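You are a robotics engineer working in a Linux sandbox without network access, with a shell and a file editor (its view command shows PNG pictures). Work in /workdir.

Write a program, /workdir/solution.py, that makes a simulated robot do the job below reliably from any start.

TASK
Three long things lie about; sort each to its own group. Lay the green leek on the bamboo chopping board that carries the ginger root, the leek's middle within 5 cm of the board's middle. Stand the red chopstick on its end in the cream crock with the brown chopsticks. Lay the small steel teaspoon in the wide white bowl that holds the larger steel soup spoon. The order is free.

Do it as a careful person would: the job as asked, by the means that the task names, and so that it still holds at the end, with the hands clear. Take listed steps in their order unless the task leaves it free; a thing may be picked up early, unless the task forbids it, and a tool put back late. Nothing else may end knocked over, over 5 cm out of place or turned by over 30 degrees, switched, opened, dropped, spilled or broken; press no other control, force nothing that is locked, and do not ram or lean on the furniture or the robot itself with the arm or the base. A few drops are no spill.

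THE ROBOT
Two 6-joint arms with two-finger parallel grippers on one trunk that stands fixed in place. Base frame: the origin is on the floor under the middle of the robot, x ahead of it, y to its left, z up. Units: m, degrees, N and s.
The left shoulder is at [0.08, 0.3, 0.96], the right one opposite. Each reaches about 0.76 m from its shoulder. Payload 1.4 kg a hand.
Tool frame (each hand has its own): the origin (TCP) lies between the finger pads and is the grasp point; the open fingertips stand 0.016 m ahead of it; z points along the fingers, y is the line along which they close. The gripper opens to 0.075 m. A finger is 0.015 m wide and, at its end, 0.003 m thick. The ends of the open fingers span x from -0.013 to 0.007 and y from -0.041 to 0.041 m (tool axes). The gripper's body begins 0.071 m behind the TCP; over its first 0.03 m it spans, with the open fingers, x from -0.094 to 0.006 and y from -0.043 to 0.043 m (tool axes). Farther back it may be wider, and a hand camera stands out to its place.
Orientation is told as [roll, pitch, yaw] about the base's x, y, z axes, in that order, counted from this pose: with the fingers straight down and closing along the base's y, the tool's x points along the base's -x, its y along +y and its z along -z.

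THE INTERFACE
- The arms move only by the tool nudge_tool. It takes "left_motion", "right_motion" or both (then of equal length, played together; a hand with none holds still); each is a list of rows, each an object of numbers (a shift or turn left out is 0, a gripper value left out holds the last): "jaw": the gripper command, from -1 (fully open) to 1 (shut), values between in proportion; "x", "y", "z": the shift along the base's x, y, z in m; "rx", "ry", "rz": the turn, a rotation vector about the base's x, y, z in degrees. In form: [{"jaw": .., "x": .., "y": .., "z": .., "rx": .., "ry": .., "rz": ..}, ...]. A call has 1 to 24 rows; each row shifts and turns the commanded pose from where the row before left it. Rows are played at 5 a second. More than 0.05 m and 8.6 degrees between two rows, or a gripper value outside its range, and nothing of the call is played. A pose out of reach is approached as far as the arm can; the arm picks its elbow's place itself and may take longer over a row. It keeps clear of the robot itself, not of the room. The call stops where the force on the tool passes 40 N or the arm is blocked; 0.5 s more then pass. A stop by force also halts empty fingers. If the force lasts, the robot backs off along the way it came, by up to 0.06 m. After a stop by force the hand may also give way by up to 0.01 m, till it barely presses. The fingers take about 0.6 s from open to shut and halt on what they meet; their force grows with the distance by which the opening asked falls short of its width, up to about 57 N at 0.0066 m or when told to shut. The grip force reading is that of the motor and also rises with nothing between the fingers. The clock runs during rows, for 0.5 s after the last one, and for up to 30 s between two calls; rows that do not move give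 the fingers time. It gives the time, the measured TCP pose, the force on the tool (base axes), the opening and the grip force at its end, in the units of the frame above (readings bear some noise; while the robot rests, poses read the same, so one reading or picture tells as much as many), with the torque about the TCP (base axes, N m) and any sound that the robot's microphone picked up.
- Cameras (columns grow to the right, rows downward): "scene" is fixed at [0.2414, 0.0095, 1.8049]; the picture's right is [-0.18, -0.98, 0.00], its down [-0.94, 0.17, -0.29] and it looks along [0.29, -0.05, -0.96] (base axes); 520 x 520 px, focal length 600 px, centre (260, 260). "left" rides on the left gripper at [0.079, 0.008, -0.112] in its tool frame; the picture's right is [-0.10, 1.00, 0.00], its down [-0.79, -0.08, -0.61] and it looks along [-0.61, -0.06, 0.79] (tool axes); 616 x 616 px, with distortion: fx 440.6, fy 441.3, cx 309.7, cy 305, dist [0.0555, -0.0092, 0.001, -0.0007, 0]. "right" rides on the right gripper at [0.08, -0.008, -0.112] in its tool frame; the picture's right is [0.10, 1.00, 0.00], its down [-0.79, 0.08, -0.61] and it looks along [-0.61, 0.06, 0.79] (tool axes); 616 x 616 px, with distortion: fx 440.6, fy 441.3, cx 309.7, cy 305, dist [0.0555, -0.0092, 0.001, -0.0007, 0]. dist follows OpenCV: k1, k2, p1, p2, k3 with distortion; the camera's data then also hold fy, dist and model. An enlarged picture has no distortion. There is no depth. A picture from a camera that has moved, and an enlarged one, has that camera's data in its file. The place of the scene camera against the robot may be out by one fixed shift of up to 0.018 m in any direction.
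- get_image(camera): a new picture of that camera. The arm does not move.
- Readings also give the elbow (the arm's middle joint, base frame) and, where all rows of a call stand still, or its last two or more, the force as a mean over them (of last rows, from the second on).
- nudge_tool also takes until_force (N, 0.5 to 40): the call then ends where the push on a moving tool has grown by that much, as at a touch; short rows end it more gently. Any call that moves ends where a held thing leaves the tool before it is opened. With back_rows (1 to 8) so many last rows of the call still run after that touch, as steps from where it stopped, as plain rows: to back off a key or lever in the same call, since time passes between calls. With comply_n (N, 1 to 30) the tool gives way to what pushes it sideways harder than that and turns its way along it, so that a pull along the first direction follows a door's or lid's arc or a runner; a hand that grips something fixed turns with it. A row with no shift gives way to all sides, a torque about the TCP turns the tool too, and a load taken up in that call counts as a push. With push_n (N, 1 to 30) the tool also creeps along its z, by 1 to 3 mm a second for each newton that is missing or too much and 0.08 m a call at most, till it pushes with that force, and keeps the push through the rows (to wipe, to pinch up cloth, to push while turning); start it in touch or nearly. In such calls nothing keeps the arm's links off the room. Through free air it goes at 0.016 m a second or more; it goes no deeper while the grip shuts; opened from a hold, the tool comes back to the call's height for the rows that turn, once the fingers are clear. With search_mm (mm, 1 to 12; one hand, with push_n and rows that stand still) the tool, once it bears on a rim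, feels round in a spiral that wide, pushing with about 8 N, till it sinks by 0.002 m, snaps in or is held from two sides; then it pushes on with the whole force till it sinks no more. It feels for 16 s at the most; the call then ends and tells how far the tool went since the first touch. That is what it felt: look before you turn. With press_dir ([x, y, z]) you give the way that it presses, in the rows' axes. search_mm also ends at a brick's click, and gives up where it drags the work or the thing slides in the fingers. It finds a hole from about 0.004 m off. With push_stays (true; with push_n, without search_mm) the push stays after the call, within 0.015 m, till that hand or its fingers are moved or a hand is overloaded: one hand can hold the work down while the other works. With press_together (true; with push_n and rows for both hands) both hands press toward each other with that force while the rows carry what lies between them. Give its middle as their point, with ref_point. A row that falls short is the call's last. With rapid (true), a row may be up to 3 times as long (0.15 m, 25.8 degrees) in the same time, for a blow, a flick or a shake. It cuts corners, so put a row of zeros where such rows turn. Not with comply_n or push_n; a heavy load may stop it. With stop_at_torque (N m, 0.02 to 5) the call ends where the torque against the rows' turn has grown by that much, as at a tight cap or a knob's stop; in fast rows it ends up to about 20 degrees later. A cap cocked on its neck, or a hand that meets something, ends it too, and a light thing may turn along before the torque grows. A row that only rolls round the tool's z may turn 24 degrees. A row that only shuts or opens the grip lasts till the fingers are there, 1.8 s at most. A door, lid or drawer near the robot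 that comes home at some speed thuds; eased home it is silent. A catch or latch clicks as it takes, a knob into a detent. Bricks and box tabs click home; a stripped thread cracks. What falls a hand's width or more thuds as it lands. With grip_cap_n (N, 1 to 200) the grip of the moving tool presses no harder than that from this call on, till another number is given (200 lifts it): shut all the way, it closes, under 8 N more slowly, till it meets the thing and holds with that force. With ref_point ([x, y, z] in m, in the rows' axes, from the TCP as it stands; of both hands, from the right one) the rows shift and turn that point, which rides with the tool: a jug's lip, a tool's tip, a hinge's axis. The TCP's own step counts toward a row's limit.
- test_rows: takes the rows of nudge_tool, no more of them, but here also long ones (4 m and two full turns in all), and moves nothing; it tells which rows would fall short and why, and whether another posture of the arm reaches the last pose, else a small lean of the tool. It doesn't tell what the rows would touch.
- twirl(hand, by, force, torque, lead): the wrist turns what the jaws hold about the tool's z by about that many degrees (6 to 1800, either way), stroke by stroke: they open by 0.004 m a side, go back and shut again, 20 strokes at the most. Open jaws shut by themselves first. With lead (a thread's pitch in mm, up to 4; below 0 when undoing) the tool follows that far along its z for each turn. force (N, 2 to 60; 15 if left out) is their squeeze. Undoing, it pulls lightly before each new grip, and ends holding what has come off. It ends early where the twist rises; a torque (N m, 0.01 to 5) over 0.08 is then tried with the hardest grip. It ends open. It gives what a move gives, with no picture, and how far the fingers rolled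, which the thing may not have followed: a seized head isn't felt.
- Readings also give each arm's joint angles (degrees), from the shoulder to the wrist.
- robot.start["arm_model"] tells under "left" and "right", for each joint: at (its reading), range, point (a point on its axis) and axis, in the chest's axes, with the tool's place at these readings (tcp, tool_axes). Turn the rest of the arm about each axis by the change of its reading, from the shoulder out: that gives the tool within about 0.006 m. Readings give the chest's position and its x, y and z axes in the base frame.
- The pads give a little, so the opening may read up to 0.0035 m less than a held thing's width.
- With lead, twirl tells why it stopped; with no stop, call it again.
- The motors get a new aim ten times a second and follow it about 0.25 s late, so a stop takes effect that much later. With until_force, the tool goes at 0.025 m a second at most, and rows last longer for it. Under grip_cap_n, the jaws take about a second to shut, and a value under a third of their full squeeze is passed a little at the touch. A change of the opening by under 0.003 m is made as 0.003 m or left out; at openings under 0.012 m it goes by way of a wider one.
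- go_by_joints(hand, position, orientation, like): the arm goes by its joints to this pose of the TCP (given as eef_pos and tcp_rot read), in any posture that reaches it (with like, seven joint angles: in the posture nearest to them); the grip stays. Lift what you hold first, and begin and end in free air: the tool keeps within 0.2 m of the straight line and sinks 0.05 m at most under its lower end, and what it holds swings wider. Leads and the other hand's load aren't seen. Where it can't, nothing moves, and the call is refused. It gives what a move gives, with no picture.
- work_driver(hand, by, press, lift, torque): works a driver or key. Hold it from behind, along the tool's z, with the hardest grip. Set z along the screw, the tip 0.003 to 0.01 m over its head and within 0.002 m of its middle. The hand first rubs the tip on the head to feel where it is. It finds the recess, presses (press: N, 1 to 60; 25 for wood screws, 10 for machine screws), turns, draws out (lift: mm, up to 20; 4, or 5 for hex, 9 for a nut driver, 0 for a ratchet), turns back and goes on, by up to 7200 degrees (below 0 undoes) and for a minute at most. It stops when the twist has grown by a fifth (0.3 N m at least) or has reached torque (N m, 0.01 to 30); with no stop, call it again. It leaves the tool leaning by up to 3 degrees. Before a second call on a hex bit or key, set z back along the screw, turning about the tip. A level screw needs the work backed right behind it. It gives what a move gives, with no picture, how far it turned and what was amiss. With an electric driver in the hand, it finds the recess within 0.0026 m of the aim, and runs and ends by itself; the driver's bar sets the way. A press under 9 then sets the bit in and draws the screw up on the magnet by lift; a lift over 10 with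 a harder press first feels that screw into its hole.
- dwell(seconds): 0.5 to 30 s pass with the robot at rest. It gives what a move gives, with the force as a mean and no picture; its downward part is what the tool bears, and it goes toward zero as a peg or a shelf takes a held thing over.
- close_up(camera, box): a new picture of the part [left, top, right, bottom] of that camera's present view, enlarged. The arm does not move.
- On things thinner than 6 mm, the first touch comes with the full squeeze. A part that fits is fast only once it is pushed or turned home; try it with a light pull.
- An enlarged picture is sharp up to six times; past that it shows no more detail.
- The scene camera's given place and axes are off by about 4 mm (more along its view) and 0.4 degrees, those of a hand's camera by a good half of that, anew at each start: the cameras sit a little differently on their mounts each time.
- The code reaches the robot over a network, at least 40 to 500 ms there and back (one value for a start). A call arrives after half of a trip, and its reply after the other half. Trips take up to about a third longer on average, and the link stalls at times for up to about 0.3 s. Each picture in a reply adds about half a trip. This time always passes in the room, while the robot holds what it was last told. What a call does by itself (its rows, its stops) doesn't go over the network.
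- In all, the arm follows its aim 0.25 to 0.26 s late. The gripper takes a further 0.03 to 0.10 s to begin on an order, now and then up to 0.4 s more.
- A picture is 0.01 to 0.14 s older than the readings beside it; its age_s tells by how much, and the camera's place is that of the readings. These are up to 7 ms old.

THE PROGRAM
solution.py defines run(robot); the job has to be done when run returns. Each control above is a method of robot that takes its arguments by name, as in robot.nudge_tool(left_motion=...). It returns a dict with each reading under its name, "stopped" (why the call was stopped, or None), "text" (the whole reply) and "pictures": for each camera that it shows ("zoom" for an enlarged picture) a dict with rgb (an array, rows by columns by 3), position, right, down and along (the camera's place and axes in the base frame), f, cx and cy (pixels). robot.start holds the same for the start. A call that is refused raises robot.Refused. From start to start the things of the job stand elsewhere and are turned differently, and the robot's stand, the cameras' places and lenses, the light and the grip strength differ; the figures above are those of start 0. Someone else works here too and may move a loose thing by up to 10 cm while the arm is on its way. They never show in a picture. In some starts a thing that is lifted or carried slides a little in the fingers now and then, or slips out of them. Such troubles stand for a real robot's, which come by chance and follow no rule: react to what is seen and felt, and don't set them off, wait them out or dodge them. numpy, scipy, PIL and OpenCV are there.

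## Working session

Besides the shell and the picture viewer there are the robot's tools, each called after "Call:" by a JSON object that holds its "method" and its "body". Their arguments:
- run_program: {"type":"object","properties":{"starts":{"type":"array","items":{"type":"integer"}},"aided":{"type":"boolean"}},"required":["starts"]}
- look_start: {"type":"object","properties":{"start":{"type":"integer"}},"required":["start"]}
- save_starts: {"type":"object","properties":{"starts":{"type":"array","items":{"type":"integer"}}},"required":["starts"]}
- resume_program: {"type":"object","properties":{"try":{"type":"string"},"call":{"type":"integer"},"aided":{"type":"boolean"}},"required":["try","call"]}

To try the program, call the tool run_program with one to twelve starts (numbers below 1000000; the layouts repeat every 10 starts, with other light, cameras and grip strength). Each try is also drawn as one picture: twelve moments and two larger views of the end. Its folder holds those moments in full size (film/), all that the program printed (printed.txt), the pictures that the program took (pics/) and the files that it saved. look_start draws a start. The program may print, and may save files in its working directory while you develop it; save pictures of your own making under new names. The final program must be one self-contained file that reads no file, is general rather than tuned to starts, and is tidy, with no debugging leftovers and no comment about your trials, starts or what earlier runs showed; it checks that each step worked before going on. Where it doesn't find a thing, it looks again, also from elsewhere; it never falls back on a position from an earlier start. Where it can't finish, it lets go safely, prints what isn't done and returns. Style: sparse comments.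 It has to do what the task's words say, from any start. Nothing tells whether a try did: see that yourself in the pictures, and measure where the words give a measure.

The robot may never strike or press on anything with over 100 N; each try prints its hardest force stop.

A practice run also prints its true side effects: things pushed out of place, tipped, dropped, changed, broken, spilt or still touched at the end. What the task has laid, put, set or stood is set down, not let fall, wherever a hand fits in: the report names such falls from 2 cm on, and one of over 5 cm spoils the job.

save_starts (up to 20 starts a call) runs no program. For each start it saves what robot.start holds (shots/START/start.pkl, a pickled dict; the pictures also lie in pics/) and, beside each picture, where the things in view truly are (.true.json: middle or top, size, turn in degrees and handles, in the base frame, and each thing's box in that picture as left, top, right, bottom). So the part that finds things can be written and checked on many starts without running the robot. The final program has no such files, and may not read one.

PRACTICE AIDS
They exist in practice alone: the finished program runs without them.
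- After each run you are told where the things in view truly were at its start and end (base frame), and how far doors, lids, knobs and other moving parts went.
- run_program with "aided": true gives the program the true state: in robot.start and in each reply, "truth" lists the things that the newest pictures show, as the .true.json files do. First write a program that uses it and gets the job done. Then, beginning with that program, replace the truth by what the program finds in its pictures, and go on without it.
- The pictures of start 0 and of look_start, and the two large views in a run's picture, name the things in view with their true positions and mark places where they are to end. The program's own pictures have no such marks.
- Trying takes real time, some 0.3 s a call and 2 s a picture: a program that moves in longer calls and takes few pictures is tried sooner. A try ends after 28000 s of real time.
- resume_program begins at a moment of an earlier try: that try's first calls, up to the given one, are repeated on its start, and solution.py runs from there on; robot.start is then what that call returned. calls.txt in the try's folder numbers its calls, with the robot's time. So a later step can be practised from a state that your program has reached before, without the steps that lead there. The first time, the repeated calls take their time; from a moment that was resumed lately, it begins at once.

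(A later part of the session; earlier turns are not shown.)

Call:
{"method": "run_program", "body": {"starts": [0,1,2,3,4,5,6,7,8,9,11,14], "aided": true}}

```text
start 0: the program ran to its end; ended at 25 s after 21 calls; force stops 0; side effects: none; picture: runs/005_start0/film.png
truly, at the start (base frame, m): leek middle [0.611, 0.136, 0.829], turned -90.0 degrees; bamboo chopping board middle [0.504, 0.195, 0.809], turned -90.0 degrees; bamboo chopstick middle [0.545, -0.01, 0.803], turned 0.0 degrees; teaspoon middle [0.475, -0.069, 0.807], turned -155.0 degrees; noodle bowl middle [0.47, -0.22, 0.842], turned -90.0 degrees; ginger root middle [0.42, 0.32, 0.829], turned -90.0 degrees; soup spoon middle [0.446, -0.223, 0.889], turned -91.0 degrees; small rice bowl middle [0.677, 0.251, 0.828], turned -110.0 degrees; piece of raw pork middle [0.681, 0.252, 0.824]; top drawer middle [0.568, -0.272, 0.678], slid to 0.0 (shut 0.0, open 0.475); lettuce leaf middle [0.58, 0.533, 0.714], turned 138.0 degrees; tomato middle [0.656, -0.363, 0.826]; lettuce leaf middle [0.591, 0.542, 0.684], turned -43.0 degrees; kitchen scale tare button middle [0.678, -0.286, 0.819], slid to -0.0 (shut 0.0, open 0.002); lettuce leaf middle [0.614, 0.567, 0.714], turned -43.0 degrees; tomato middle [0.652, -0.462, 0.826]
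truly, at the end (base frame, m): leek middle [0.611, 0.136, 0.829], turned -90.0 degrees; bamboo chopping board middle [0.504, 0.195, 0.809], turned -90.0 degrees; bamboo chopstick middle [0.545, -0.01, 0.803], turned 0.0 degrees; teaspoon middle [0.475, -0.069, 0.807], turned -155.0 degrees; noodle bowl middle [0.47, -0.22, 0.842], turned -90.0 degrees; soup spoon middle [0.446, -0.223, 0.889], turned -91.0 degrees; ginger root middle [0.42, 0.32, 0.829], turned -90.0 degrees; small rice bowl middle [0.677, 0.251, 0.828], turned -110.0 degrees; piece of raw pork middle [0.681, 0.252, 0.824]; bamboo chopstick middle [0.734, -0.003, 0.928], turned 69.0 degrees; bamboo chopstick middle [0.752, -0.017, 0.928], turned 35.0 degrees; utensil crock middle [0.72, -0.04, 0.865], turned -90.0 degrees; bamboo chopstick middle [0.759, -0.04, 0.928], turned 0.0 degrees; tomato middle [0.656, -0.363, 0.826]; bamboo chopstick middle [0.733, -0.077, 0.928], turned -70.0 degrees; large soup bowl middle [0.809, 0.176, 0.855], turned 60.0 degrees
truly, parts that move: top drawer slides from 0 (shut) to 475 (open) mm: 0 at the start, 0 to 0 on the way, 0 at the end; kitchen scale tare button slides from 0 (shut) to 2 (open) mm: -0 at the start, -0 to -0 on the way, -0 at the end
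time: 4.2
left_eef_pos: [0.2186, 0.5488, 0.9996]
left_tcp_rot: [0.0, -9.7, 45.2]
left_wrist_force: [-1.1, -3.8, -2.7]
left_wrist_torque: [0.05, 0.05, 0.06]
left_grip_width: 0.075
left_gripper_force: 0.1
left_joint angles: [-56.9, 5.8, 0.0, 93.1, 71.6, 88.0, -11.5]
left_elbow: [0.0859, 0.339, 1.223]
right_eef_pos: [0.2189, -0.55, 1.0009]
right_tcp_rot: [-0.3, -10.0, -44.6]
right_wrist_force: [-1.7, 4.1, -1.9]
right_wrist_torque: [-0.03, 0.03, 0.0]
right_grip_width: 0.075
right_gripper_force: 0.0
right_joint angles: [-56.8, 5.6, 0.0, 93.0, 71.5, 88.2, -12.0]
right_elbow: [0.085, -0.3382, 1.223]
left joints allow a turn about the tool's z of: [110.0, -140.0]
right joints allow a turn about the tool's z of: [140.0, -110.0]
chest position: [0.0, 0.0, 0.9601]
chest axes: [[1.0, 0.0, 0.0], [0.0, 1.0, 0.0], [0.0, 0.0, 1.0]]

start 1: the program ran to its end; ended at 35 s after 21 calls; force stops 0; side effects: none; picture: runs/005_start1/film.png
truly, at the start (base frame, m): leek middle [0.561, 0.186, 0.829], turned -90.0 degrees; bamboo chopping board middle [0.454, 0.245, 0.809], turned -90.0 degrees; bamboo chopstick middle [0.495, 0.04, 0.803], turned 0.0 degrees; crock top [0.67, 0.01, 0.81], turned -90.0 degrees; teaspoon middle [0.398, -0.006, 0.807], turned 8.0 degrees; noodle bowl middle [0.42, -0.17, 0.842], turned -90.0 degrees; ginger root middle [0.37, 0.37, 0.829], turned -90.0 degrees; soup spoon middle [0.396, -0.173, 0.889], turned -91.0 degrees; small rice bowl middle [0.627, 0.301, 0.828], turned -110.0 degrees; piece of raw pork middle [0.631, 0.302, 0.824]; top drawer middle [0.518, -0.222, 0.678], slid to 0.0 (shut 0.0, open 0.475); tomato middle [0.606, -0.313, 0.826]; tomato middle [0.602, -0.412, 0.826]; kitchen scale tare button middle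 [0.628, -0.236, 0.819], slid to -0.0 (shut 0.0, open 0.002); garlic bulb middle [0.585, -0.485, 0.826], turned -70.0 degrees; lettuce leaf middle [0.53, 0.583, 0.714], turned 138.0 degrees
truly, at the end (base frame, m): leek middle [0.561, 0.186, 0.829], turned -90.0 degrees; bamboo chopping board middle [0.454, 0.245, 0.809], turned -90.0 degrees; bamboo chopstick middle [0.495, 0.04, 0.803], turned 0.0 degrees; crock top [0.67, 0.01, 0.81], turned -90.0 degrees; teaspoon middle [0.398, -0.006, 0.807], turned 8.0 degrees; noodle bowl middle [0.42, -0.17, 0.842], turned -90.0 degrees; soup spoon middle [0.396, -0.173, 0.889], turned -91.0 degrees; ginger root middle [0.37, 0.37, 0.829], turned -90.0 degrees; small rice bowl middle [0.627, 0.301, 0.828], turned -110.0 degrees; piece of raw pork middle [0.631, 0.302, 0.824]; bamboo chopstick middle [0.684, 0.047, 0.928], turned 69.0 degrees; bamboo chopstick middle [0.702, 0.033, 0.928], turned 35.0 degrees; tomato middle [0.606, -0.313, 0.826]; tomato middle [0.602, -0.412, 0.826]; bamboo chopstick middle [0.709, 0.01, 0.928], turned 0.0 degrees; large soup bowl middle [0.759, 0.226, 0.855], turned 60.0 degrees
truly, parts that move: top drawer slides from 0 (shut) to 475 (open) mm: 0 at the start, 0 to 0 on the way, 0 at the end; kitchen scale tare button slides from 0 (shut) to 2 (open) mm: -0 at the start, -0 to -0 on the way, -0 at the end
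time: 4.3
left_eef_pos: [0.2183, 0.5477, 1.0]
left_tcp_rot: [0.5, -9.7, 44.9]
left_wrist_force: [-2.0, -2.1, -2.0]
left_wrist_torque: [0.01, 0.06, -0.02]
left_grip_width: 0.075
left_gripper_force: 0.1
left_joint angles: [-56.5, 5.4, 0.0, 93.5, 71.5, 88.5, -11.4]
left_elbow: [0.085, 0.3368, 1.2231]
right_eef_pos: [0.2195, -0.5466, 1.0009]
right_tcp_rot: [-0.3, -9.8, -44.7]
right_wrist_force: [-1.6, 3.1, -1.2]
right_wrist_torque: [0.03, 0.03, -0.02]
right_grip_width: 0.075
right_gripper_force: 0.0
right_joint angles: [-56.3, 5.3, 0.0, 93.4, 71.6, 88.4, -11.4]
right_elbow: [0.085, -0.337, 1.223]
left joints allow a turn about the tool's z of: [110.0, -140.0]
right joints allow a turn about the tool's z of: [130.0, -110.0]
chest position: [0.0002, -0.0, 0.96]
chest axes: [[1.0, 0.0, 0.0], [0.0, 1.0, 0.0], [0.0, 0.0, 1.0]]

start 2: the program ran to its end; ended at 27 s after 21 calls; force stops 0; side effects: none; picture: runs/005_start2/film.png
truly, at the start (base frame, m): leek middle [0.611, 0.136, 0.829], turned -90.0 degrees; bamboo chopping board middle [0.504, 0.195, 0.809], turned -90.0 degrees; bamboo chopstick middle [0.545, -0.01, 0.803], turned 0.0 degrees; teaspoon middle [0.466, -0.074, 0.807], turned 15.0 degrees; noodle bowl middle [0.47, -0.22, 0.842], turned -90.0 degrees; ginger root middle [0.42, 0.32, 0.829], turned -90.0 degrees; soup spoon middle [0.446, -0.223, 0.889], turned -91.0 degrees; small rice bowl middle [0.677, 0.251, 0.828], turned -110.0 degrees; piece of raw pork middle [0.681, 0.252, 0.824]; top drawer middle [0.568, -0.272, 0.678], slid to 0.0 (shut 0.0, open 0.475); lettuce leaf middle [0.58, 0.533, 0.714], turned 138.0 degrees; tomato middle [0.656, -0.363, 0.826]; lettuce leaf middle [0.591, 0.542, 0.684], turned -43.0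 degrees; kitchen scale tare button middle [0.678, -0.286, 0.819], slid to -0.0 (shut 0.0, open 0.002); lettuce leaf middle [0.614, 0.567, 0.714], turned -43.0 degrees; lettuce leaf middle [0.615, 0.566, 0.698], turned -133.0 degrees
truly, at the end (base frame, m): leek middle [0.611, 0.136, 0.829], turned -90.0 degrees; bamboo chopping board middle [0.504, 0.195, 0.809], turned -90.0 degrees; bamboo chopstick middle [0.545, -0.01, 0.803], turned 0.0 degrees; teaspoon middle [0.466, -0.074, 0.807], turned 15.0 degrees; noodle bowl middle [0.47, -0.22, 0.842], turned -90.0 degrees; soup spoon middle [0.446, -0.223, 0.889], turned -91.0 degrees; ginger root middle [0.42, 0.32, 0.829], turned -90.0 degrees; small rice bowl middle [0.677, 0.251, 0.828], turned -110.0 degrees; piece of raw pork middle [0.681, 0.252, 0.824]; bamboo chopstick middle [0.734, -0.003, 0.928], turned 69.0 degrees; bamboo chopstick middle [0.752, -0.017, 0.928], turned 35.0 degrees; utensil crock middle [0.72, -0.04, 0.865], turned -90.0 degrees; bamboo chopstick middle [0.759, -0.04, 0.928], turned 0.0 degrees; bamboo chopstick middle [0.733, -0.077, 0.928], turned -70.0 degrees; tomato middle [0.656, -0.363, 0.826]; large soup bowl middle [0.809, 0.176, 0.855], turned 60.0 degrees
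truly, parts that move: top drawer slides from 0 (shut) to 475 (open) mm: 0 at the start, 0 to 0 on the way, 0 at the end; kitchen scale tare button slides from 0 (shut) to 2 (open) mm: -0 at the start, -0 to -0 on the way, -0 at the end
time: 4.2
left_eef_pos: [0.2183, 0.5475, 0.9978]
left_tcp_rot: [0.5, -9.7, 45.0]
left_wrist_force: [-2.0, -3.4, -2.4]
left_wrist_torque: [0.02, 0.07, 0.05]
left_grip_width: 0.075
left_gripper_force: 0.1
left_joint angles: [-56.5, 5.4, 0.0, 93.9, 71.1, 88.5, -11.4]
left_elbow: [0.0849, 0.3381, 1.223]
right_eef_pos: [0.2167, -0.5469, 1.0006]
right_tcp_rot: [-0.3, -9.7, -44.6]
right_wrist_force: [-2.4, 5.9, -3.4]
right_wrist_torque: [-0.02, 0.06, -0.06]
right_grip_width: 0.075
right_gripper_force: 0.0
right_joint angles: [-56.8, 5.2, 0.0, 93.6, 71.7, 88.3, -12.0]
right_elbow: [0.084, -0.337, 1.2231]
left joints allow a turn about the tool's z of: [110.0, -140.0]
right joints allow a turn about the tool's z of: [140.0, -110.0]
chest position: [-0.0001, 0.0, 0.9598]
chest axes: [[1.0, 0.0, 0.0], [0.0, 1.0, 0.0], [0.0, 0.0, 1.0]]

start 3: the program ran to its end; ended at 32 s after 21 calls; force stops 0; side effects: none; picture: runs/005_start3/film.png
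truly, at the start (base frame, m): leek middle [0.611, 0.186, 0.829], turned -90.0 degrees; bamboo chopping board middle [0.504, 0.245, 0.809], turned -90.0 degrees; bamboo chopstick middle [0.545, 0.04, 0.803], turned 0.0 degrees; crock top [0.72, 0.01, 0.81], turned -90.0 degrees; teaspoon middle [0.431, -0.021, 0.807], turned 23.0 degrees; noodle bowl middle [0.47, -0.17, 0.842], turned -90.0 degrees; ginger root middle [0.42, 0.37, 0.829], turned -90.0 degrees; scrap of leek skin middle [0.34, 0.223, 0.801], turned -85.0 degrees; soup spoon middle [0.446, -0.173, 0.889], turned -91.0 degrees; small rice bowl middle [0.677, 0.301, 0.828], turned -110.0 degrees; piece of raw pork middle [0.681, 0.302, 0.824]; top drawer middle [0.568, -0.222, 0.678], slid to 0.0 (shut 0.0, open 0.475); tomato middle [0.656, -0.313, 0.826]; tomato middle [0.652, -0.412, 0.826]; lettuce leaf middle [0.58, 0.583, 0.714], turned 138.0 degrees; garlic bulb middle [0.635, -0.485, 0.826], turned -70.0 degrees
truly, at the end (base frame, m): leek middle [0.611, 0.186, 0.829], turned -90.0 degrees; bamboo chopping board middle [0.504, 0.245, 0.809], turned -90.0 degrees; bamboo chopstick middle [0.545, 0.04, 0.803], turned 0.0 degrees; crock top [0.72, 0.01, 0.81], turned -90.0 degrees; teaspoon middle [0.431, -0.021, 0.807], turned 23.0 degrees; noodle bowl middle [0.47, -0.17, 0.842], turned -90.0 degrees; soup spoon middle [0.446, -0.173, 0.889], turned -91.0 degrees; ginger root middle [0.42, 0.37, 0.829], turned -90.0 degrees; small rice bowl middle [0.677, 0.301, 0.828], turned -110.0 degrees; piece of raw pork middle [0.681, 0.302, 0.824]; bamboo chopstick middle [0.734, 0.047, 0.928], turned 69.0 degrees; bamboo chopstick middle [0.752, 0.033, 0.928], turned 35.0 degrees; utensil crock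 middle [0.72, 0.01, 0.865], turned -90.0 degrees; bamboo chopstick middle [0.759, 0.01, 0.928], turned 0.0 degrees; bamboo chopstick middle [0.733, -0.027, 0.928], turned -70.0 degrees; large soup bowl middle [0.809, 0.226, 0.855], turned 60.0 degrees
truly, parts that move: top drawer slides from 0 (shut) to 475 (open) mm: 0 at the start, 0 to 0 on the way, 0 at the end; kitchen scale tare button slides from 0 (shut) to 2 (open) mm: -0 at the start, -0 to -0 on the way, -0 at the end
time: 4.4
left_eef_pos: [0.2169, 0.5489, 1.0007]
left_tcp_rot: [0.3, -10.0, 45.1]
left_wrist_force: [-2.0, -3.3, -2.9]
left_wrist_torque: [0.0, 0.01, -0.03]
left_grip_width: 0.0751
left_gripper_force: 0.0
left_joint angles: [-57.0, 5.3, 0.0, 93.4, 71.5, 88.2, -11.7]
left_elbow: [0.0841, 0.337, 1.223]
right_eef_pos: [0.2216, -0.5501, 1.0017]
right_tcp_rot: [-0.4, -9.9, -44.7]
right_wrist_force: [-1.6, 3.3, -2.1]
right_wrist_torque: [-0.03, -0.01, 0.02]
right_grip_width: 0.0751
right_gripper_force: 0.1
right_joint angles: [-56.4, 6.2, 0.0, 92.3, 71.7, 88.4, -11.5]
right_elbow: [0.087, -0.34, 1.222]
left joints allow a turn about the tool's z of: [110.0, -140.0]
right joints allow a turn about the tool's z of: [130.0, -110.0]
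chest position: [-0.0, 0.0, 0.9602]
chest axes: [[1.0, 0.0, 0.0], [0.0, 1.0, 0.0], [0.0, 0.0, 1.0]]

start 4: the program ran to its end; ended at 26 s after 21 calls; force stops 0; side effects: none; picture: runs/005_start4/film.png
truly, at the start (base frame, m): leek middle [0.524, 0.078, 0.829], turned -91.0 degrees; bamboo chopping board middle [0.418, 0.139, 0.809], turned -91.0 degrees; bamboo chopstick middle [0.495, -0.06, 0.803], turned 0.0 degrees; crock top [0.67, -0.09, 0.81], turned -90.0 degrees; teaspoon middle [0.354, -0.123, 0.807], turned 12.0 degrees; noodle bowl middle [0.42, -0.27, 0.842], turned -90.0 degrees; ginger root middle [0.337, 0.265, 0.829], turned -91.0 degrees; soup spoon middle [0.396, -0.273, 0.889], turned -91.0 degrees; small rice bowl middle [0.627, 0.201, 0.828], turned -110.0 degrees; piece of raw pork middle [0.631, 0.202, 0.824]; lettuce leaf middle [0.53, 0.483, 0.714], turned 138.0 degrees; top drawer middle [0.518, -0.322, 0.678], slid to 0.0 (shut 0.0, open 0.475); lettuce leaf middle [0.541, 0.492, 0.684], turned -43.0 degrees; lettuce leaf middle [0.564, 0.517, 0.714], turned -43.0 degrees; lettuce leaf middle [0.604, 0.48, 0.698], turned 47.0 degrees; yellow draining basket middle [0.565, 0.517, 0.689], turned -43.0 degrees
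truly, at the end (base frame, m): leek middle [0.524, 0.078, 0.829], turned -91.0 degrees; bamboo chopping board middle [0.418, 0.139, 0.809], turned -91.0 degrees; bamboo chopstick middle [0.495, -0.06, 0.803], turned 0.0 degrees; crock top [0.67, -0.09, 0.81], turned -90.0 degrees; teaspoon middle [0.354, -0.123, 0.807], turned 12.0 degrees; noodle bowl middle [0.42, -0.27, 0.842], turned -90.0 degrees; soup spoon middle [0.396, -0.273, 0.889], turned -91.0 degrees; small rice bowl middle [0.627, 0.201, 0.828], turned -110.0 degrees; piece of raw pork middle [0.631, 0.202, 0.824]; ginger root middle [0.337, 0.265, 0.829], turned -91.0 degrees; bamboo chopstick middle [0.684, -0.053, 0.928], turned 69.0 degrees; bamboo chopstick middle [0.702, -0.067, 0.928], turned 35.0 degrees; bamboo chopstick middle [0.709, -0.09, 0.928], turned 0.0 degrees; tomato middle [0.606, -0.413, 0.826]; large soup bowl middle [0.759, 0.126, 0.855], turned 60.0 degrees; utensil crock middle [0.67, -0.09, 0.865], turned -90.0 degrees
truly, parts that move: top drawer slides from 0 (shut) to 475 (open) mm: 0 at the start, 0 to 0 on the way, 0 at the end; kitchen scale tare button slides from 0 (shut) to 2 (open) mm: -0 at the start, -0 to -0 on the way, -0 at the end
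time: 4.2
left_eef_pos: [0.2166, 0.5472, 1.0003]
left_tcp_rot: [0.3, -9.6, 45.1]
left_wrist_force: [-1.6, -4.2, -1.0]
left_wrist_torque: [-0.04, 0.05, 0.06]
left_grip_width: 0.075
left_gripper_force: 0.0
left_joint angles: [-56.8, 5.3, 0.0, 93.5, 71.8, 88.4, -11.6]
left_elbow: [0.084, 0.3369, 1.223]
right_eef_pos: [0.2183, -0.5473, 0.9998]
right_tcp_rot: [-0.3, -9.6, -45.1]
right_wrist_force: [-1.3, 2.6, -0.9]
right_wrist_torque: [0.03, 0.04, -0.01]
right_grip_width: 0.075
right_gripper_force: 0.0
right_joint angles: [-56.6, 5.5, 0.0, 93.5, 71.6, 88.3, -11.4]
right_elbow: [0.0851, -0.3379, 1.223]
left joints allow a turn about the tool's z of: [110.0, -140.0]
right joints allow a turn about the tool's z of: [140.0, -110.0]
chest position: [0.0, -0.0003, 0.9601]
chest axes: [[1.0, 0.0, 0.0], [0.0, 1.0, 0.0], [0.0, 0.0, 1.0]]

start 5: the program ran to its end; ended at 26 s after 21 calls; force stops 0; side effects: none; picture: runs/005_start5/film.png
truly, at the start (base frame, m): leek middle [0.561, 0.136, 0.829], turned -90.0 degrees; bamboo chopping board middle [0.454, 0.195, 0.809], turned -90.0 degrees; bamboo chopstick middle [0.495, -0.01, 0.803], turned 0.0 degrees; crock top [0.67, -0.04, 0.81], turned -90.0 degrees; teaspoon middle [0.402, -0.081, 0.807], turned -176.0 degrees; noodle bowl middle [0.42, -0.22, 0.842], turned -90.0 degrees; ginger root middle [0.37, 0.32, 0.829], turned -90.0 degrees; soup spoon middle [0.396, -0.223, 0.889], turned -91.0 degrees; small rice bowl middle [0.627, 0.251, 0.828], turned -110.0 degrees; piece of raw pork middle [0.631, 0.252, 0.824]; top drawer middle [0.518, -0.272, 0.678], slid to 0.0 (shut 0.0, open 0.475); tomato middle [0.606, -0.363, 0.826]; lettuce leaf middle [0.53, 0.533, 0.714], turned 138.0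 degrees; kitchen scale tare button middle [0.628, -0.286, 0.819], slid to -0.0 (shut 0.0, open 0.002); tomato middle [0.602, -0.462, 0.826]; lettuce leaf middle [0.541, 0.542, 0.684], turned -43.0 degrees
truly, at the end (base frame, m): leek middle [0.561, 0.136, 0.829], turned -90.0 degrees; bamboo chopping board middle [0.454, 0.195, 0.809], turned -90.0 degrees; bamboo chopstick middle [0.495, -0.01, 0.803], turned 0.0 degrees; crock top [0.67, -0.04, 0.81], turned -90.0 degrees; teaspoon middle [0.402, -0.081, 0.807], turned -176.0 degrees; noodle bowl middle [0.42, -0.22, 0.842], turned -90.0 degrees; soup spoon middle [0.396, -0.223, 0.889], turned -91.0 degrees; ginger root middle [0.37, 0.32, 0.829], turned -90.0 degrees; small rice bowl middle [0.627, 0.251, 0.828], turned -110.0 degrees; piece of raw pork middle [0.631, 0.252, 0.824]; bamboo chopstick middle [0.684, -0.003, 0.928], turned 69.0 degrees; bamboo chopstick middle [0.702, -0.017, 0.928], turned 35.0 degrees; large soup bowl middle [0.759, 0.176, 0.855], turned 60.0 degrees; tomato middle [0.606, -0.363, 0.826]; bamboo chopstick middle [0.709, -0.04, 0.928], turned 0.0 degrees; utensil crock middle [0.67, -0.04, 0.865], turned -90.0 degrees
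truly, parts that move: top drawer slides from 0 (shut) to 475 (open) mm: 0 at the start, 0 to 0 on the way, 0 at the end; kitchen scale tare button slides from 0 (shut) to 2 (open) mm: -0 at the start, -0 to -0 on the way, -0 at the end
time: 4.2
left_eef_pos: [0.2188, 0.5475, 0.999]
left_tcp_rot: [0.0, -9.8, 45.0]
left_wrist_force: [-0.6, -4.1, -1.6]
left_wrist_torque: [0.01, 0.02, 0.02]
left_grip_width: 0.075
left_gripper_force: 0.1
left_joint angles: [-56.7, 5.5, 0.0, 93.6, 71.3, 88.1, -11.5]
left_elbow: [0.0848, 0.338, 1.223]
right_eef_pos: [0.2181, -0.548, 0.9995]
right_tcp_rot: [-0.2, -9.7, -44.7]
right_wrist_force: [-1.6, 3.5, -1.5]
right_wrist_torque: [-0.01, -0.01, -0.01]
right_grip_width: 0.075
right_gripper_force: 0.0
right_joint angles: [-56.7, 5.5, 0.0, 93.5, 71.5, 88.2, -11.9]
right_elbow: [0.085, -0.3381, 1.223]
left joints allow a turn about the tool's z of: [110.0, -140.0]
right joints allow a turn about the tool's z of: [140.0, -110.0]
chest position: [0.0, 0.0, 0.9601]
chest axes: [[1.0, 0.0, 0.0], [0.0, 1.0, 0.0], [0.0, 0.0, 1.0]]

start 6: the program ran to its end; ended at 26 s after 21 calls; force stops 0; side effects: none; picture: runs/005_start6/film.png
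truly, at the start (base frame, m): leek middle [0.561, 0.136, 0.829], turned -90.0 degrees; bamboo chopping board middle [0.454, 0.195, 0.809], turned -90.0 degrees; bamboo chopstick middle [0.495, -0.01, 0.803], turned 0.0 degrees; teaspoon middle [0.36, -0.056, 0.807], turned -10.0 degrees; noodle bowl middle [0.42, -0.22, 0.842], turned -90.0 degrees; ginger root middle [0.37, 0.32, 0.829], turned -90.0 degrees; soup spoon middle [0.396, -0.223, 0.889], turned -91.0 degrees; small rice bowl middle [0.627, 0.251, 0.828], turned -110.0 degrees; piece of raw pork middle [0.631, 0.252, 0.824]; top drawer middle [0.518, -0.272, 0.678], slid to 0.0 (shut 0.0, open 0.475); tomato middle [0.606, -0.363, 0.826]; lettuce leaf middle [0.53, 0.533, 0.714], turned 138.0 degrees; kitchen scale tare button middle [0.628, -0.286, 0.819], slid to -0.0 (shut 0.0, open 0.002); lettuce leaf middle [0.541, 0.542, 0.684], turned -43.0 degrees; lettuce leaf middle [0.564, 0.567, 0.714], turned -43.0 degrees; lettuce leaf middle [0.604, 0.53, 0.698], turned 47.0 degrees
truly, at the end (base frame, m): leek middle [0.561, 0.136, 0.829], turned -90.0 degrees; bamboo chopping board middle [0.454, 0.195, 0.809], turned -90.0 degrees; bamboo chopstick middle [0.495, -0.01, 0.803], turned 0.0 degrees; teaspoon middle [0.36, -0.056, 0.807], turned -10.0 degrees; noodle bowl middle [0.42, -0.22, 0.842], turned -90.0 degrees; soup spoon middle [0.396, -0.223, 0.889], turned -91.0 degrees; ginger root middle [0.37, 0.32, 0.829], turned -90.0 degrees; small rice bowl middle [0.627, 0.251, 0.828], turned -110.0 degrees; piece of raw pork middle [0.631, 0.252, 0.824]; bamboo chopstick middle [0.684, -0.003, 0.928], turned 69.0 degrees; bamboo chopstick middle [0.702, -0.017, 0.928], turned 35.0 degrees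; tomato middle [0.606, -0.363, 0.826]; large soup bowl middle [0.759, 0.176, 0.855], turned 60.0 degrees; bamboo chopstick middle [0.709, -0.04, 0.928], turned 0.0 degrees; utensil crock middle [0.67, -0.04, 0.865], turned -90.0 degrees; bamboo chopstick middle [0.683, -0.077, 0.928], turned -70.0 degrees
truly, parts that move: top drawer slides from 0 (shut) to 475 (open) mm: 0 at the start, 0 to 0 on the way, 0 at the end; kitchen scale tare button slides from 0 (shut) to 2 (open) mm: -0 at the start, -0 to -0 on the way, -0 at the end
time: 4.2
left_eef_pos: [0.2176, 0.5486, 1.0005]
left_tcp_rot: [0.4, -9.8, 45.2]
left_wrist_force: [-2.5, -2.7, -2.4]
left_wrist_torque: [0.03, 0.03, 0.01]
left_grip_width: 0.075
left_gripper_force: 0.0
left_joint angles: [-56.8, 5.5, 0.0, 93.3, 71.6, 88.4, -11.4]
left_elbow: [0.085, 0.3381, 1.2228]
right_eef_pos: [0.2185, -0.5493, 0.9993]
right_tcp_rot: [-0.4, -9.7, -44.8]
right_wrist_force: [-1.8, 3.9, -1.7]
right_wrist_torque: [-0.03, 0.05, 0.0]
right_grip_width: 0.075
right_gripper_force: 0.2
right_joint angles: [-56.7, 5.8, 0.0, 93.3, 71.4, 88.4, -11.7]
right_elbow: [0.0861, -0.339, 1.2231]
left joints allow a turn about the tool's z of: [110.0, -140.0]
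right joints allow a turn about the tool's z of: [140.0, -110.0]
chest position: [0.0001, 0.0001, 0.96]
chest axes: [[1.0, 0.0, 0.0], [0.0, 1.0, 0.0], [0.0, 0.0, 1.0]]

start 7: the program ran to its end; ended at 30 s after 21 calls; force stops 0; side effects: none; picture: runs/005_start7/film.png
truly, at the start (base frame, m): leek middle [0.561, 0.086, 0.829], turned -90.0 degrees; bamboo chopping board middle [0.454, 0.145, 0.809], turned -90.0 degrees; bamboo chopstick middle [0.495, -0.06, 0.803], turned 0.0 degrees; teaspoon middle [0.401, -0.146, 0.807], turned 180.0 degrees; noodle bowl middle [0.42, -0.27, 0.842], turned -90.0 degrees; ginger root middle [0.37, 0.27, 0.829], turned -90.0 degrees; soup spoon middle [0.396, -0.273, 0.889], turned -91.0 degrees; small rice bowl middle [0.627, 0.201, 0.828], turned -110.0 degrees; piece of raw pork middle [0.631, 0.202, 0.824]; lettuce leaf middle [0.53, 0.483, 0.714], turned 138.0 degrees; top drawer middle [0.518, -0.322, 0.678], slid to 0.0 (shut 0.0, open 0.475); lettuce leaf middle [0.541, 0.492, 0.684], turned -43.0 degrees; lettuce leaf middle [0.564, 0.517, 0.714], turned -43.0 degrees; lettuce leaf middle [0.604, 0.48, 0.698], turned 47.0 degrees; yellow draining basket middle [0.565, 0.517, 0.689], turned -43.0 degrees; lettuce leaf middle [0.546, 0.497, 0.649], turned -43.0 degrees
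truly, at the end (base frame, m): leek middle [0.561, 0.086, 0.829], turned -90.0 degrees; bamboo chopping board middle [0.454, 0.145, 0.809], turned -90.0 degrees; bamboo chopstick middle [0.495, -0.06, 0.803], turned 0.0 degrees; teaspoon middle [0.401, -0.146, 0.807], turned 180.0 degrees; noodle bowl middle [0.42, -0.27, 0.842], turned -90.0 degrees; soup spoon middle [0.396, -0.273, 0.889], turned -91.0 degrees; ginger root middle [0.37, 0.27, 0.829], turned -90.0 degrees; small rice bowl middle [0.627, 0.201, 0.828], turned -110.0 degrees; piece of raw pork middle [0.631, 0.202, 0.824]; bamboo chopstick middle [0.684, -0.053, 0.928], turned 69.0 degrees; bamboo chopstick middle [0.702, -0.067, 0.928], turned 35.0 degrees; large soup bowl middle [0.759, 0.126, 0.855], turned 60.0 degrees; bamboo chopstick middle [0.709, -0.09, 0.928], turned 0.0 degrees; tomato middle [0.606, -0.413, 0.826]; utensil crock middle [0.67, -0.09, 0.865], turned -90.0 degrees; bamboo chopstick middle [0.683, -0.127, 0.928], turned -70.0 degrees
truly, parts that move: top drawer slides from 0 (shut) to 475 (open) mm: 0 at the start, 0 to 0 on the way, 0 at the end; kitchen scale tare button slides from 0 (shut) to 2 (open) mm: -0 at the start, -0 to -0 on the way, -0 at the end
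time: 4.3
left_eef_pos: [0.2184, 0.5485, 1.0]
left_tcp_rot: [0.4, -9.7, 45.1]
left_wrist_force: [-1.8, -2.8, -1.5]
left_wrist_torque: [0.05, 0.01, 0.05]
left_grip_width: 0.0749
left_gripper_force: 0.1
left_joint angles: [-56.7, 5.6, 0.0, 93.3, 71.5, 88.4, -11.4]
left_elbow: [0.085, 0.338, 1.2231]
right_eef_pos: [0.2189, -0.5496, 1.0003]
right_tcp_rot: [-0.2, -10.0, -44.8]
right_wrist_force: [-1.3, 4.0, -2.0]
right_wrist_torque: [-0.07, 0.03, -0.04]
right_grip_width: 0.0749
right_gripper_force: 0.0
right_joint angles: [-56.8, 5.6, 0.0, 93.2, 71.4, 88.2, -11.8]
right_elbow: [0.085, -0.3379, 1.2228]
left joints allow a turn about the tool's z of: [110.0, -140.0]
right joints allow a turn about the tool's z of: [140.0, -110.0]
chest position: [0.0, 0.0001, 0.9601]
chest axes: [[1.0, 0.0, 0.0], [0.0, 1.0, 0.0], [0.0, 0.0, 1.0]]

start 8: the program ran to its end; ended at 26 s after 21 calls; force stops 0; side effects: none; picture: runs/005_start8/film.png
truly, at the start (base frame, m): leek middle [0.561, 0.186, 0.829], turned -90.0 degrees; bamboo chopping board middle [0.454, 0.245, 0.809], turned -90.0 degrees; bamboo chopstick middle [0.495, 0.04, 0.803], turned 0.0 degrees; crock top [0.67, 0.01, 0.81], turned -90.0 degrees; teaspoon middle [0.342, -0.027, 0.807], turned 163.0 degrees; noodle bowl middle [0.42, -0.17, 0.842], turned -90.0 degrees; ginger root middle [0.37, 0.37, 0.829], turned -90.0 degrees; soup spoon middle [0.396, -0.173, 0.889], turned -91.0 degrees; small rice bowl middle [0.627, 0.301, 0.828], turned -110.0 degrees; piece of raw pork middle [0.631, 0.302, 0.824]; tomato middle [0.606, -0.313, 0.826]; top drawer middle [0.518, -0.222, 0.678], slid to 0.0 (shut 0.0, open 0.475); tomato middle [0.602, -0.412, 0.826]; kitchen scale tare button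 middle [0.628, -0.236, 0.819], slid to -0.0 (shut 0.0, open 0.002); lettuce leaf middle [0.53, 0.583, 0.714], turned 138.0 degrees; large soup bowl middle [0.759, 0.226, 0.855], turned 60.0 degrees
truly, at the end (base frame, m): leek middle [0.561, 0.186, 0.829], turned -90.0 degrees; bamboo chopping board middle [0.454, 0.245, 0.809], turned -90.0 degrees; bamboo chopstick middle [0.495, 0.04, 0.803], turned 0.0 degrees; crock top [0.67, 0.01, 0.81], turned -90.0 degrees; teaspoon middle [0.342, -0.027, 0.807], turned 163.0 degrees; noodle bowl middle [0.42, -0.17, 0.842], turned -90.0 degrees; soup spoon middle [0.396, -0.173, 0.889], turned -91.0 degrees; ginger root middle [0.37, 0.37, 0.829], turned -90.0 degrees; small rice bowl middle [0.627, 0.301, 0.828], turned -110.0 degrees; piece of raw pork middle [0.631, 0.302, 0.824]; bamboo chopstick middle [0.684, 0.047, 0.928], turned 69.0 degrees; bamboo chopstick middle [0.702, 0.033, 0.928], turned 35.0 degrees; tomato middle [0.602, -0.412, 0.826]; tomato middle [0.606, -0.313, 0.826]; large soup bowl middle [0.759, 0.226, 0.855], turned 60.0 degrees; bamboo chopstick middle [0.709, 0.01, 0.928], turned 0.0 degrees
truly, parts that move: top drawer slides from 0 (shut) to 475 (open) mm: 0 at the start, 0 to 0 on the way, 0 at the end; kitchen scale tare button slides from 0 (shut) to 2 (open) mm: -0 at the start, -0 to -0 on the way, -0 at the end
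time: 4.2
left_eef_pos: [0.2157, 0.5465, 1.001]
left_tcp_rot: [0.3, -9.6, 45.3]
left_wrist_force: [-2.5, -4.1, -2.1]
left_wrist_torque: [0.05, 0.06, 0.07]
left_grip_width: 0.0751
left_gripper_force: 0.1
left_joint angles: [-56.9, 5.1, 0.0, 93.6, 71.9, 88.4, -11.5]
left_elbow: [0.0841, 0.336, 1.223]
right_eef_pos: [0.2187, -0.5486, 1.0008]
right_tcp_rot: [-0.3, -10.0, -44.7]
right_wrist_force: [1.6, 0.8, -0.9]
right_wrist_torque: [0.0, 0.0, -0.05]
right_grip_width: 0.0751
right_gripper_force: 0.0
right_joint angles: [-56.6, 5.4, 0.0, 93.3, 71.4, 88.3, -11.8]
right_elbow: [0.0848, -0.3371, 1.223]
left joints allow a turn about the tool's z of: [110.0, -140.0]
right joints allow a turn about the tool's z of: [140.0, -110.0]
chest position: [0.0001, -0.0, 0.9599]
chest axes: [[1.0, 0.0, 0.0], [0.0, 1.0, 0.0], [0.0, 0.0, 1.0]]

start 9: the program ran to its end; ended at 32 s after 21 calls; force stops 0; side effects: none; picture: runs/005_start9/film.png
truly, at the start (base frame, m): leek middle [0.611, 0.136, 0.829], turned -90.0 degrees; bamboo chopping board middle [0.504, 0.195, 0.809], turned -90.0 degrees; bamboo chopstick middle [0.545, -0.01, 0.803], turned 0.0 degrees; teaspoon middle [0.476, -0.082, 0.807], turned -6.0 degrees; noodle bowl middle [0.47, -0.22, 0.842], turned -90.0 degrees; ginger root middle [0.42, 0.32, 0.829], turned -90.0 degrees; soup spoon middle [0.446, -0.223, 0.889], turned -91.0 degrees; scrap of leek skin middle [0.34, 0.173, 0.801], turned -85.0 degrees; small rice bowl middle [0.677, 0.251, 0.828], turned -110.0 degrees; piece of raw pork middle [0.681, 0.252, 0.824]; top drawer middle [0.568, -0.272, 0.678], slid to 0.0 (shut 0.0, open 0.475); lettuce leaf middle [0.58, 0.533, 0.714], turned 138.0 degrees; tomato middle [0.656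, -0.363, 0.826]; lettuce leaf middle [0.591, 0.542, 0.684], turned -43.0 degrees; kitchen scale tare button middle [0.678, -0.286, 0.819], slid to -0.0 (shut 0.0, open 0.002); lettuce leaf middle [0.614, 0.567, 0.714], turned -43.0 degrees
truly, at the end (base frame, m): leek middle [0.611, 0.136, 0.829], turned -90.0 degrees; bamboo chopping board middle [0.504, 0.195, 0.809], turned -90.0 degrees; bamboo chopstick middle [0.545, -0.01, 0.803], turned 0.0 degrees; teaspoon middle [0.476, -0.082, 0.807], turned -6.0 degrees; noodle bowl middle [0.47, -0.22, 0.842], turned -90.0 degrees; soup spoon middle [0.446, -0.223, 0.889], turned -91.0 degrees; ginger root middle [0.42, 0.32, 0.829], turned -90.0 degrees; small rice bowl middle [0.677, 0.251, 0.828], turned -110.0 degrees; piece of raw pork middle [0.681, 0.252, 0.824]; bamboo chopstick middle [0.734, -0.003, 0.928], turned 69.0 degrees; bamboo chopstick middle [0.752, -0.017, 0.928], turned 35.0 degrees; utensil crock middle [0.72, -0.04, 0.865], turned -90.0 degrees; bamboo chopstick middle [0.759, -0.04, 0.928], turned 0.0 degrees; large soup bowl middle [0.809, 0.176, 0.855], turned 60.0 degrees; bamboo chopstick middle [0.733, -0.077, 0.928], turned -70.0 degrees; tomato middle [0.656, -0.363, 0.826]
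truly, parts that move: top drawer slides from 0 (shut) to 475 (open) mm: 0 at the start, 0 to 0 on the way, 0 at the end; kitchen scale tare button slides from 0 (shut) to 2 (open) mm: -0 at the start, -0 to -0 on the way, -0 at the end
time: 4.3
left_eef_pos: [0.2178, 0.5485, 1.0001]
left_tcp_rot: [0.2, -9.7, 45.1]
left_wrist_force: [-1.4, -3.4, -1.6]
left_wrist_torque: [0.05, 0.04, 0.06]
left_grip_width: 0.075
left_gripper_force: 0.1
left_joint angles: [-56.8, 5.6, 0.0, 93.2, 71.7, 88.2, -11.6]
left_elbow: [0.085, 0.3381, 1.2228]
right_eef_pos: [0.2181, -0.5478, 0.999]
right_tcp_rot: [-0.5, -9.6, -44.7]
right_wrist_force: [-0.4, 0.8, -0.8]
right_wrist_torque: [0.04, 0.01, 0.04]
right_grip_width: 0.075
right_gripper_force: 0.1
right_joint angles: [-56.6, 5.5, 0.0, 93.6, 71.4, 88.5, -11.7]
right_elbow: [0.0849, -0.3379, 1.223]
left joints allow a turn about the tool's z of: [110.0, -140.0]
right joints allow a turn about the tool's z of: [140.0, -110.0]
chest position: [-0.0002, -0.0, 0.9601]
chest axes: [[1.0, 0.0, 0.0], [0.0, 1.0, 0.0], [0.0, 0.0, 1.0]]

start 11: the program ran to its end; ended at 27 s after 21 calls; force stops 0; side effects: none; picture: runs/005_start11/film.png
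truly, at the start (base frame, m): leek middle [0.561, 0.186, 0.829], turned -90.0 degrees; bamboo chopping board middle [0.454, 0.245, 0.809], turned -90.0 degrees; bamboo chopstick middle [0.495, 0.04, 0.803], turned 0.0 degrees; crock top [0.67, 0.01, 0.81], turned -90.0 degrees; teaspoon middle [0.398, -0.006, 0.807], turned 8.0 degrees; noodle bowl middle [0.42, -0.17, 0.842], turned -90.0 degrees; ginger root middle [0.37, 0.37, 0.829], turned -90.0 degrees; soup spoon middle [0.396, -0.173, 0.889], turned -91.0 degrees; small rice bowl middle [0.627, 0.301, 0.828], turned -110.0 degrees; piece of raw pork middle [0.631, 0.302, 0.824]; tomato middle [0.606, -0.313, 0.826]; top drawer middle [0.518, -0.222, 0.678], slid to 0.0 (shut 0.0, open 0.475); tomato middle [0.602, -0.412, 0.826]; kitchen scale tare button middle [0.628, -0.236, 0.819], slid to -0.0 (shut 0.0, open 0.002); lettuce leaf middle [0.53, 0.583, 0.714], turned 138.0 degrees; large soup bowl middle [0.759, 0.226, 0.855], turned 60.0 degrees
truly, at the end (base frame, m): leek middle [0.561, 0.186, 0.829], turned -90.0 degrees; bamboo chopping board middle [0.454, 0.245, 0.809], turned -90.0 degrees; bamboo chopstick middle [0.495, 0.04, 0.803], turned 0.0 degrees; crock top [0.67, 0.01, 0.81], turned -90.0 degrees; teaspoon middle [0.398, -0.006, 0.807], turned 8.0 degrees; noodle bowl middle [0.42, -0.17, 0.842], turned -90.0 degrees; soup spoon middle [0.396, -0.173, 0.889], turned -91.0 degrees; ginger root middle [0.37, 0.37, 0.829], turned -90.0 degrees; small rice bowl middle [0.627, 0.301, 0.828], turned -110.0 degrees; piece of raw pork middle [0.631, 0.302, 0.824]; bamboo chopstick middle [0.684, 0.047, 0.928], turned 69.0 degrees; bamboo chopstick middle [0.702, 0.033, 0.928], turned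 35.0 degrees; tomato middle [0.606, -0.313, 0.826]; tomato middle [0.602, -0.412, 0.826]; large soup bowl middle [0.759, 0.226, 0.855], turned 60.0 degrees; bamboo chopstick middle [0.709, 0.01, 0.928], turned 0.0 degrees
truly, parts that move: top drawer slides from 0 (shut) to 475 (open) mm: 0 at the start, 0 to 0 on the way, 0 at the end; kitchen scale tare button slides from 0 (shut) to 2 (open) mm: -0 at the start, -0 to -0 on the way, -0 at the end
time: 4.2
left_eef_pos: [0.2182, 0.5467, 0.9998]
left_tcp_rot: [0.5, -9.5, 45.0]
left_wrist_force: [-0.9, -3.2, -2.3]
left_wrist_torque: [0.01, -0.01, 0.04]
left_grip_width: 0.0751
left_gripper_force: 0.1
left_joint angles: [-56.4, 5.5, 0.0, 93.4, 71.7, 88.7, -11.2]
left_elbow: [0.0851, 0.338, 1.2229]
right_eef_pos: [0.2176, -0.5471, 0.9999]
right_tcp_rot: [-0.2, -9.7, -45.0]
right_wrist_force: [-1.8, 3.5, -2.6]
right_wrist_torque: [-0.03, 0.04, -0.01]
right_grip_width: 0.0751
right_gripper_force: 0.1
right_joint angles: [-56.7, 5.3, 0.0, 93.6, 71.6, 88.3, -11.6]
right_elbow: [0.084, -0.3369, 1.223]
left joints allow a turn about the tool's z of: [110.0, -140.0]
right joints allow a turn about the tool's z of: [140.0, -110.0]
chest position: [-0.0, -0.0, 0.9601]
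chest axes: [[1.0, 0.0, 0.0], [0.0, 1.0, 0.0], [0.0, 0.0, 1.0]]

start 14: the program ran to its end; ended at 28 s after 21 calls; force stops 0; side effects: none; picture: runs/005_start14/film.png
truly, at the start (base frame, m): leek middle [0.524, 0.078, 0.829], turned -91.0 degrees; bamboo chopping board middle [0.418, 0.139, 0.809], turned -91.0 degrees; bamboo chopstick middle [0.495, -0.06, 0.803], turned 0.0 degrees; crock top [0.67, -0.09, 0.81], turned -90.0 degrees; teaspoon middle [0.354, -0.123, 0.807], turned 12.0 degrees; noodle bowl middle [0.42, -0.27, 0.842], turned -90.0 degrees; ginger root middle [0.337, 0.265, 0.829], turned -91.0 degrees; soup spoon middle [0.396, -0.273, 0.889], turned -91.0 degrees; small rice bowl middle [0.627, 0.201, 0.828], turned -110.0 degrees; piece of raw pork middle [0.631, 0.202, 0.824]; lettuce leaf middle [0.53, 0.483, 0.714], turned 138.0 degrees; top drawer middle [0.518, -0.322, 0.678], slid to 0.0 (shut 0.0, open 0.475); lettuce leaf middle [0.541, 0.492, 0.684], turned -43.0 degrees; lettuce leaf middle [0.564, 0.517, 0.714], turned -43.0 degrees; lettuce leaf middle [0.604, 0.48, 0.698], turned 47.0 degrees; yellow draining basket middle [0.565, 0.517, 0.689], turned -43.0 degrees
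truly, at the end (base frame, m): leek middle [0.524, 0.078, 0.829], turned -91.0 degrees; bamboo chopping board middle [0.418, 0.139, 0.809], turned -91.0 degrees; bamboo chopstick middle [0.495, -0.06, 0.803], turned 0.0 degrees; crock top [0.67, -0.09, 0.81], turned -90.0 degrees; teaspoon middle [0.354, -0.123, 0.807], turned 12.0 degrees; noodle bowl middle [0.42, -0.27, 0.842], turned -90.0 degrees; soup spoon middle [0.396, -0.273, 0.889], turned -91.0 degrees; small rice bowl middle [0.627, 0.201, 0.828], turned -110.0 degrees; piece of raw pork middle [0.631, 0.202, 0.824]; bamboo chopstick middle [0.684, -0.053, 0.928], turned 69.0 degrees; bamboo chopstick middle [0.702, -0.067, 0.928], turned 35.0 degrees; tomato middle [0.606, -0.413, 0.826]; bamboo chopstick middle [0.709, -0.09, 0.928], turned 0.0 degrees; large soup bowl middle [0.759, 0.126, 0.855], turned 60.0 degrees; utensil crock middle [0.67, -0.09, 0.865], turned -90.0 degrees; bamboo chopstick middle [0.683, -0.127, 0.928], turned -70.0 degrees
truly, parts that move: top drawer slides from 0 (shut) to 475 (open) mm: 0 at the start, 0 to 0 on the way, 0 at the end; kitchen scale tare button slides from 0 (shut) to 2 (open) mm: -0 at the start, -0 to -0 on the way, -0 at the end
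time: 4.2
left_eef_pos: [0.2177, 0.5497, 1.0009]
left_tcp_rot: [0.2, -9.7, 45.3]
left_wrist_force: [-2.3, -3.2, -2.2]
left_wrist_torque: [0.03, 0.02, 0.06]
left_grip_width: 0.0751
left_gripper_force: 0.0
left_joint angles: [-57.0, 5.8, 0.0, 92.8, 71.8, 88.2, -11.6]
left_elbow: [0.0851, 0.3391, 1.223]
right_eef_pos: [0.2207, -0.5506, 1.0004]
right_tcp_rot: [-0.2, -10.1, -45.2]
right_wrist_force: [-2.2, 3.8, -2.0]
right_wrist_torque: [-0.05, 0.07, -0.03]
right_grip_width: 0.0751
right_gripper_force: 0.1
right_joint angles: [-56.7, 6.0, 0.0, 92.7, 71.3, 88.2, -11.3]
right_elbow: [0.086, -0.3399, 1.2231]
left joints allow a turn about the tool's z of: [110.0, -140.0]
right joints allow a turn about the tool's z of: [130.0, -110.0]
chest position: [-0.0001, -0.0002, 0.96]
chest axes: [[1.0, 0.0, 0.0], [0.0, 1.0, 0.0], [0.0, 0.0, 1.0]]
```

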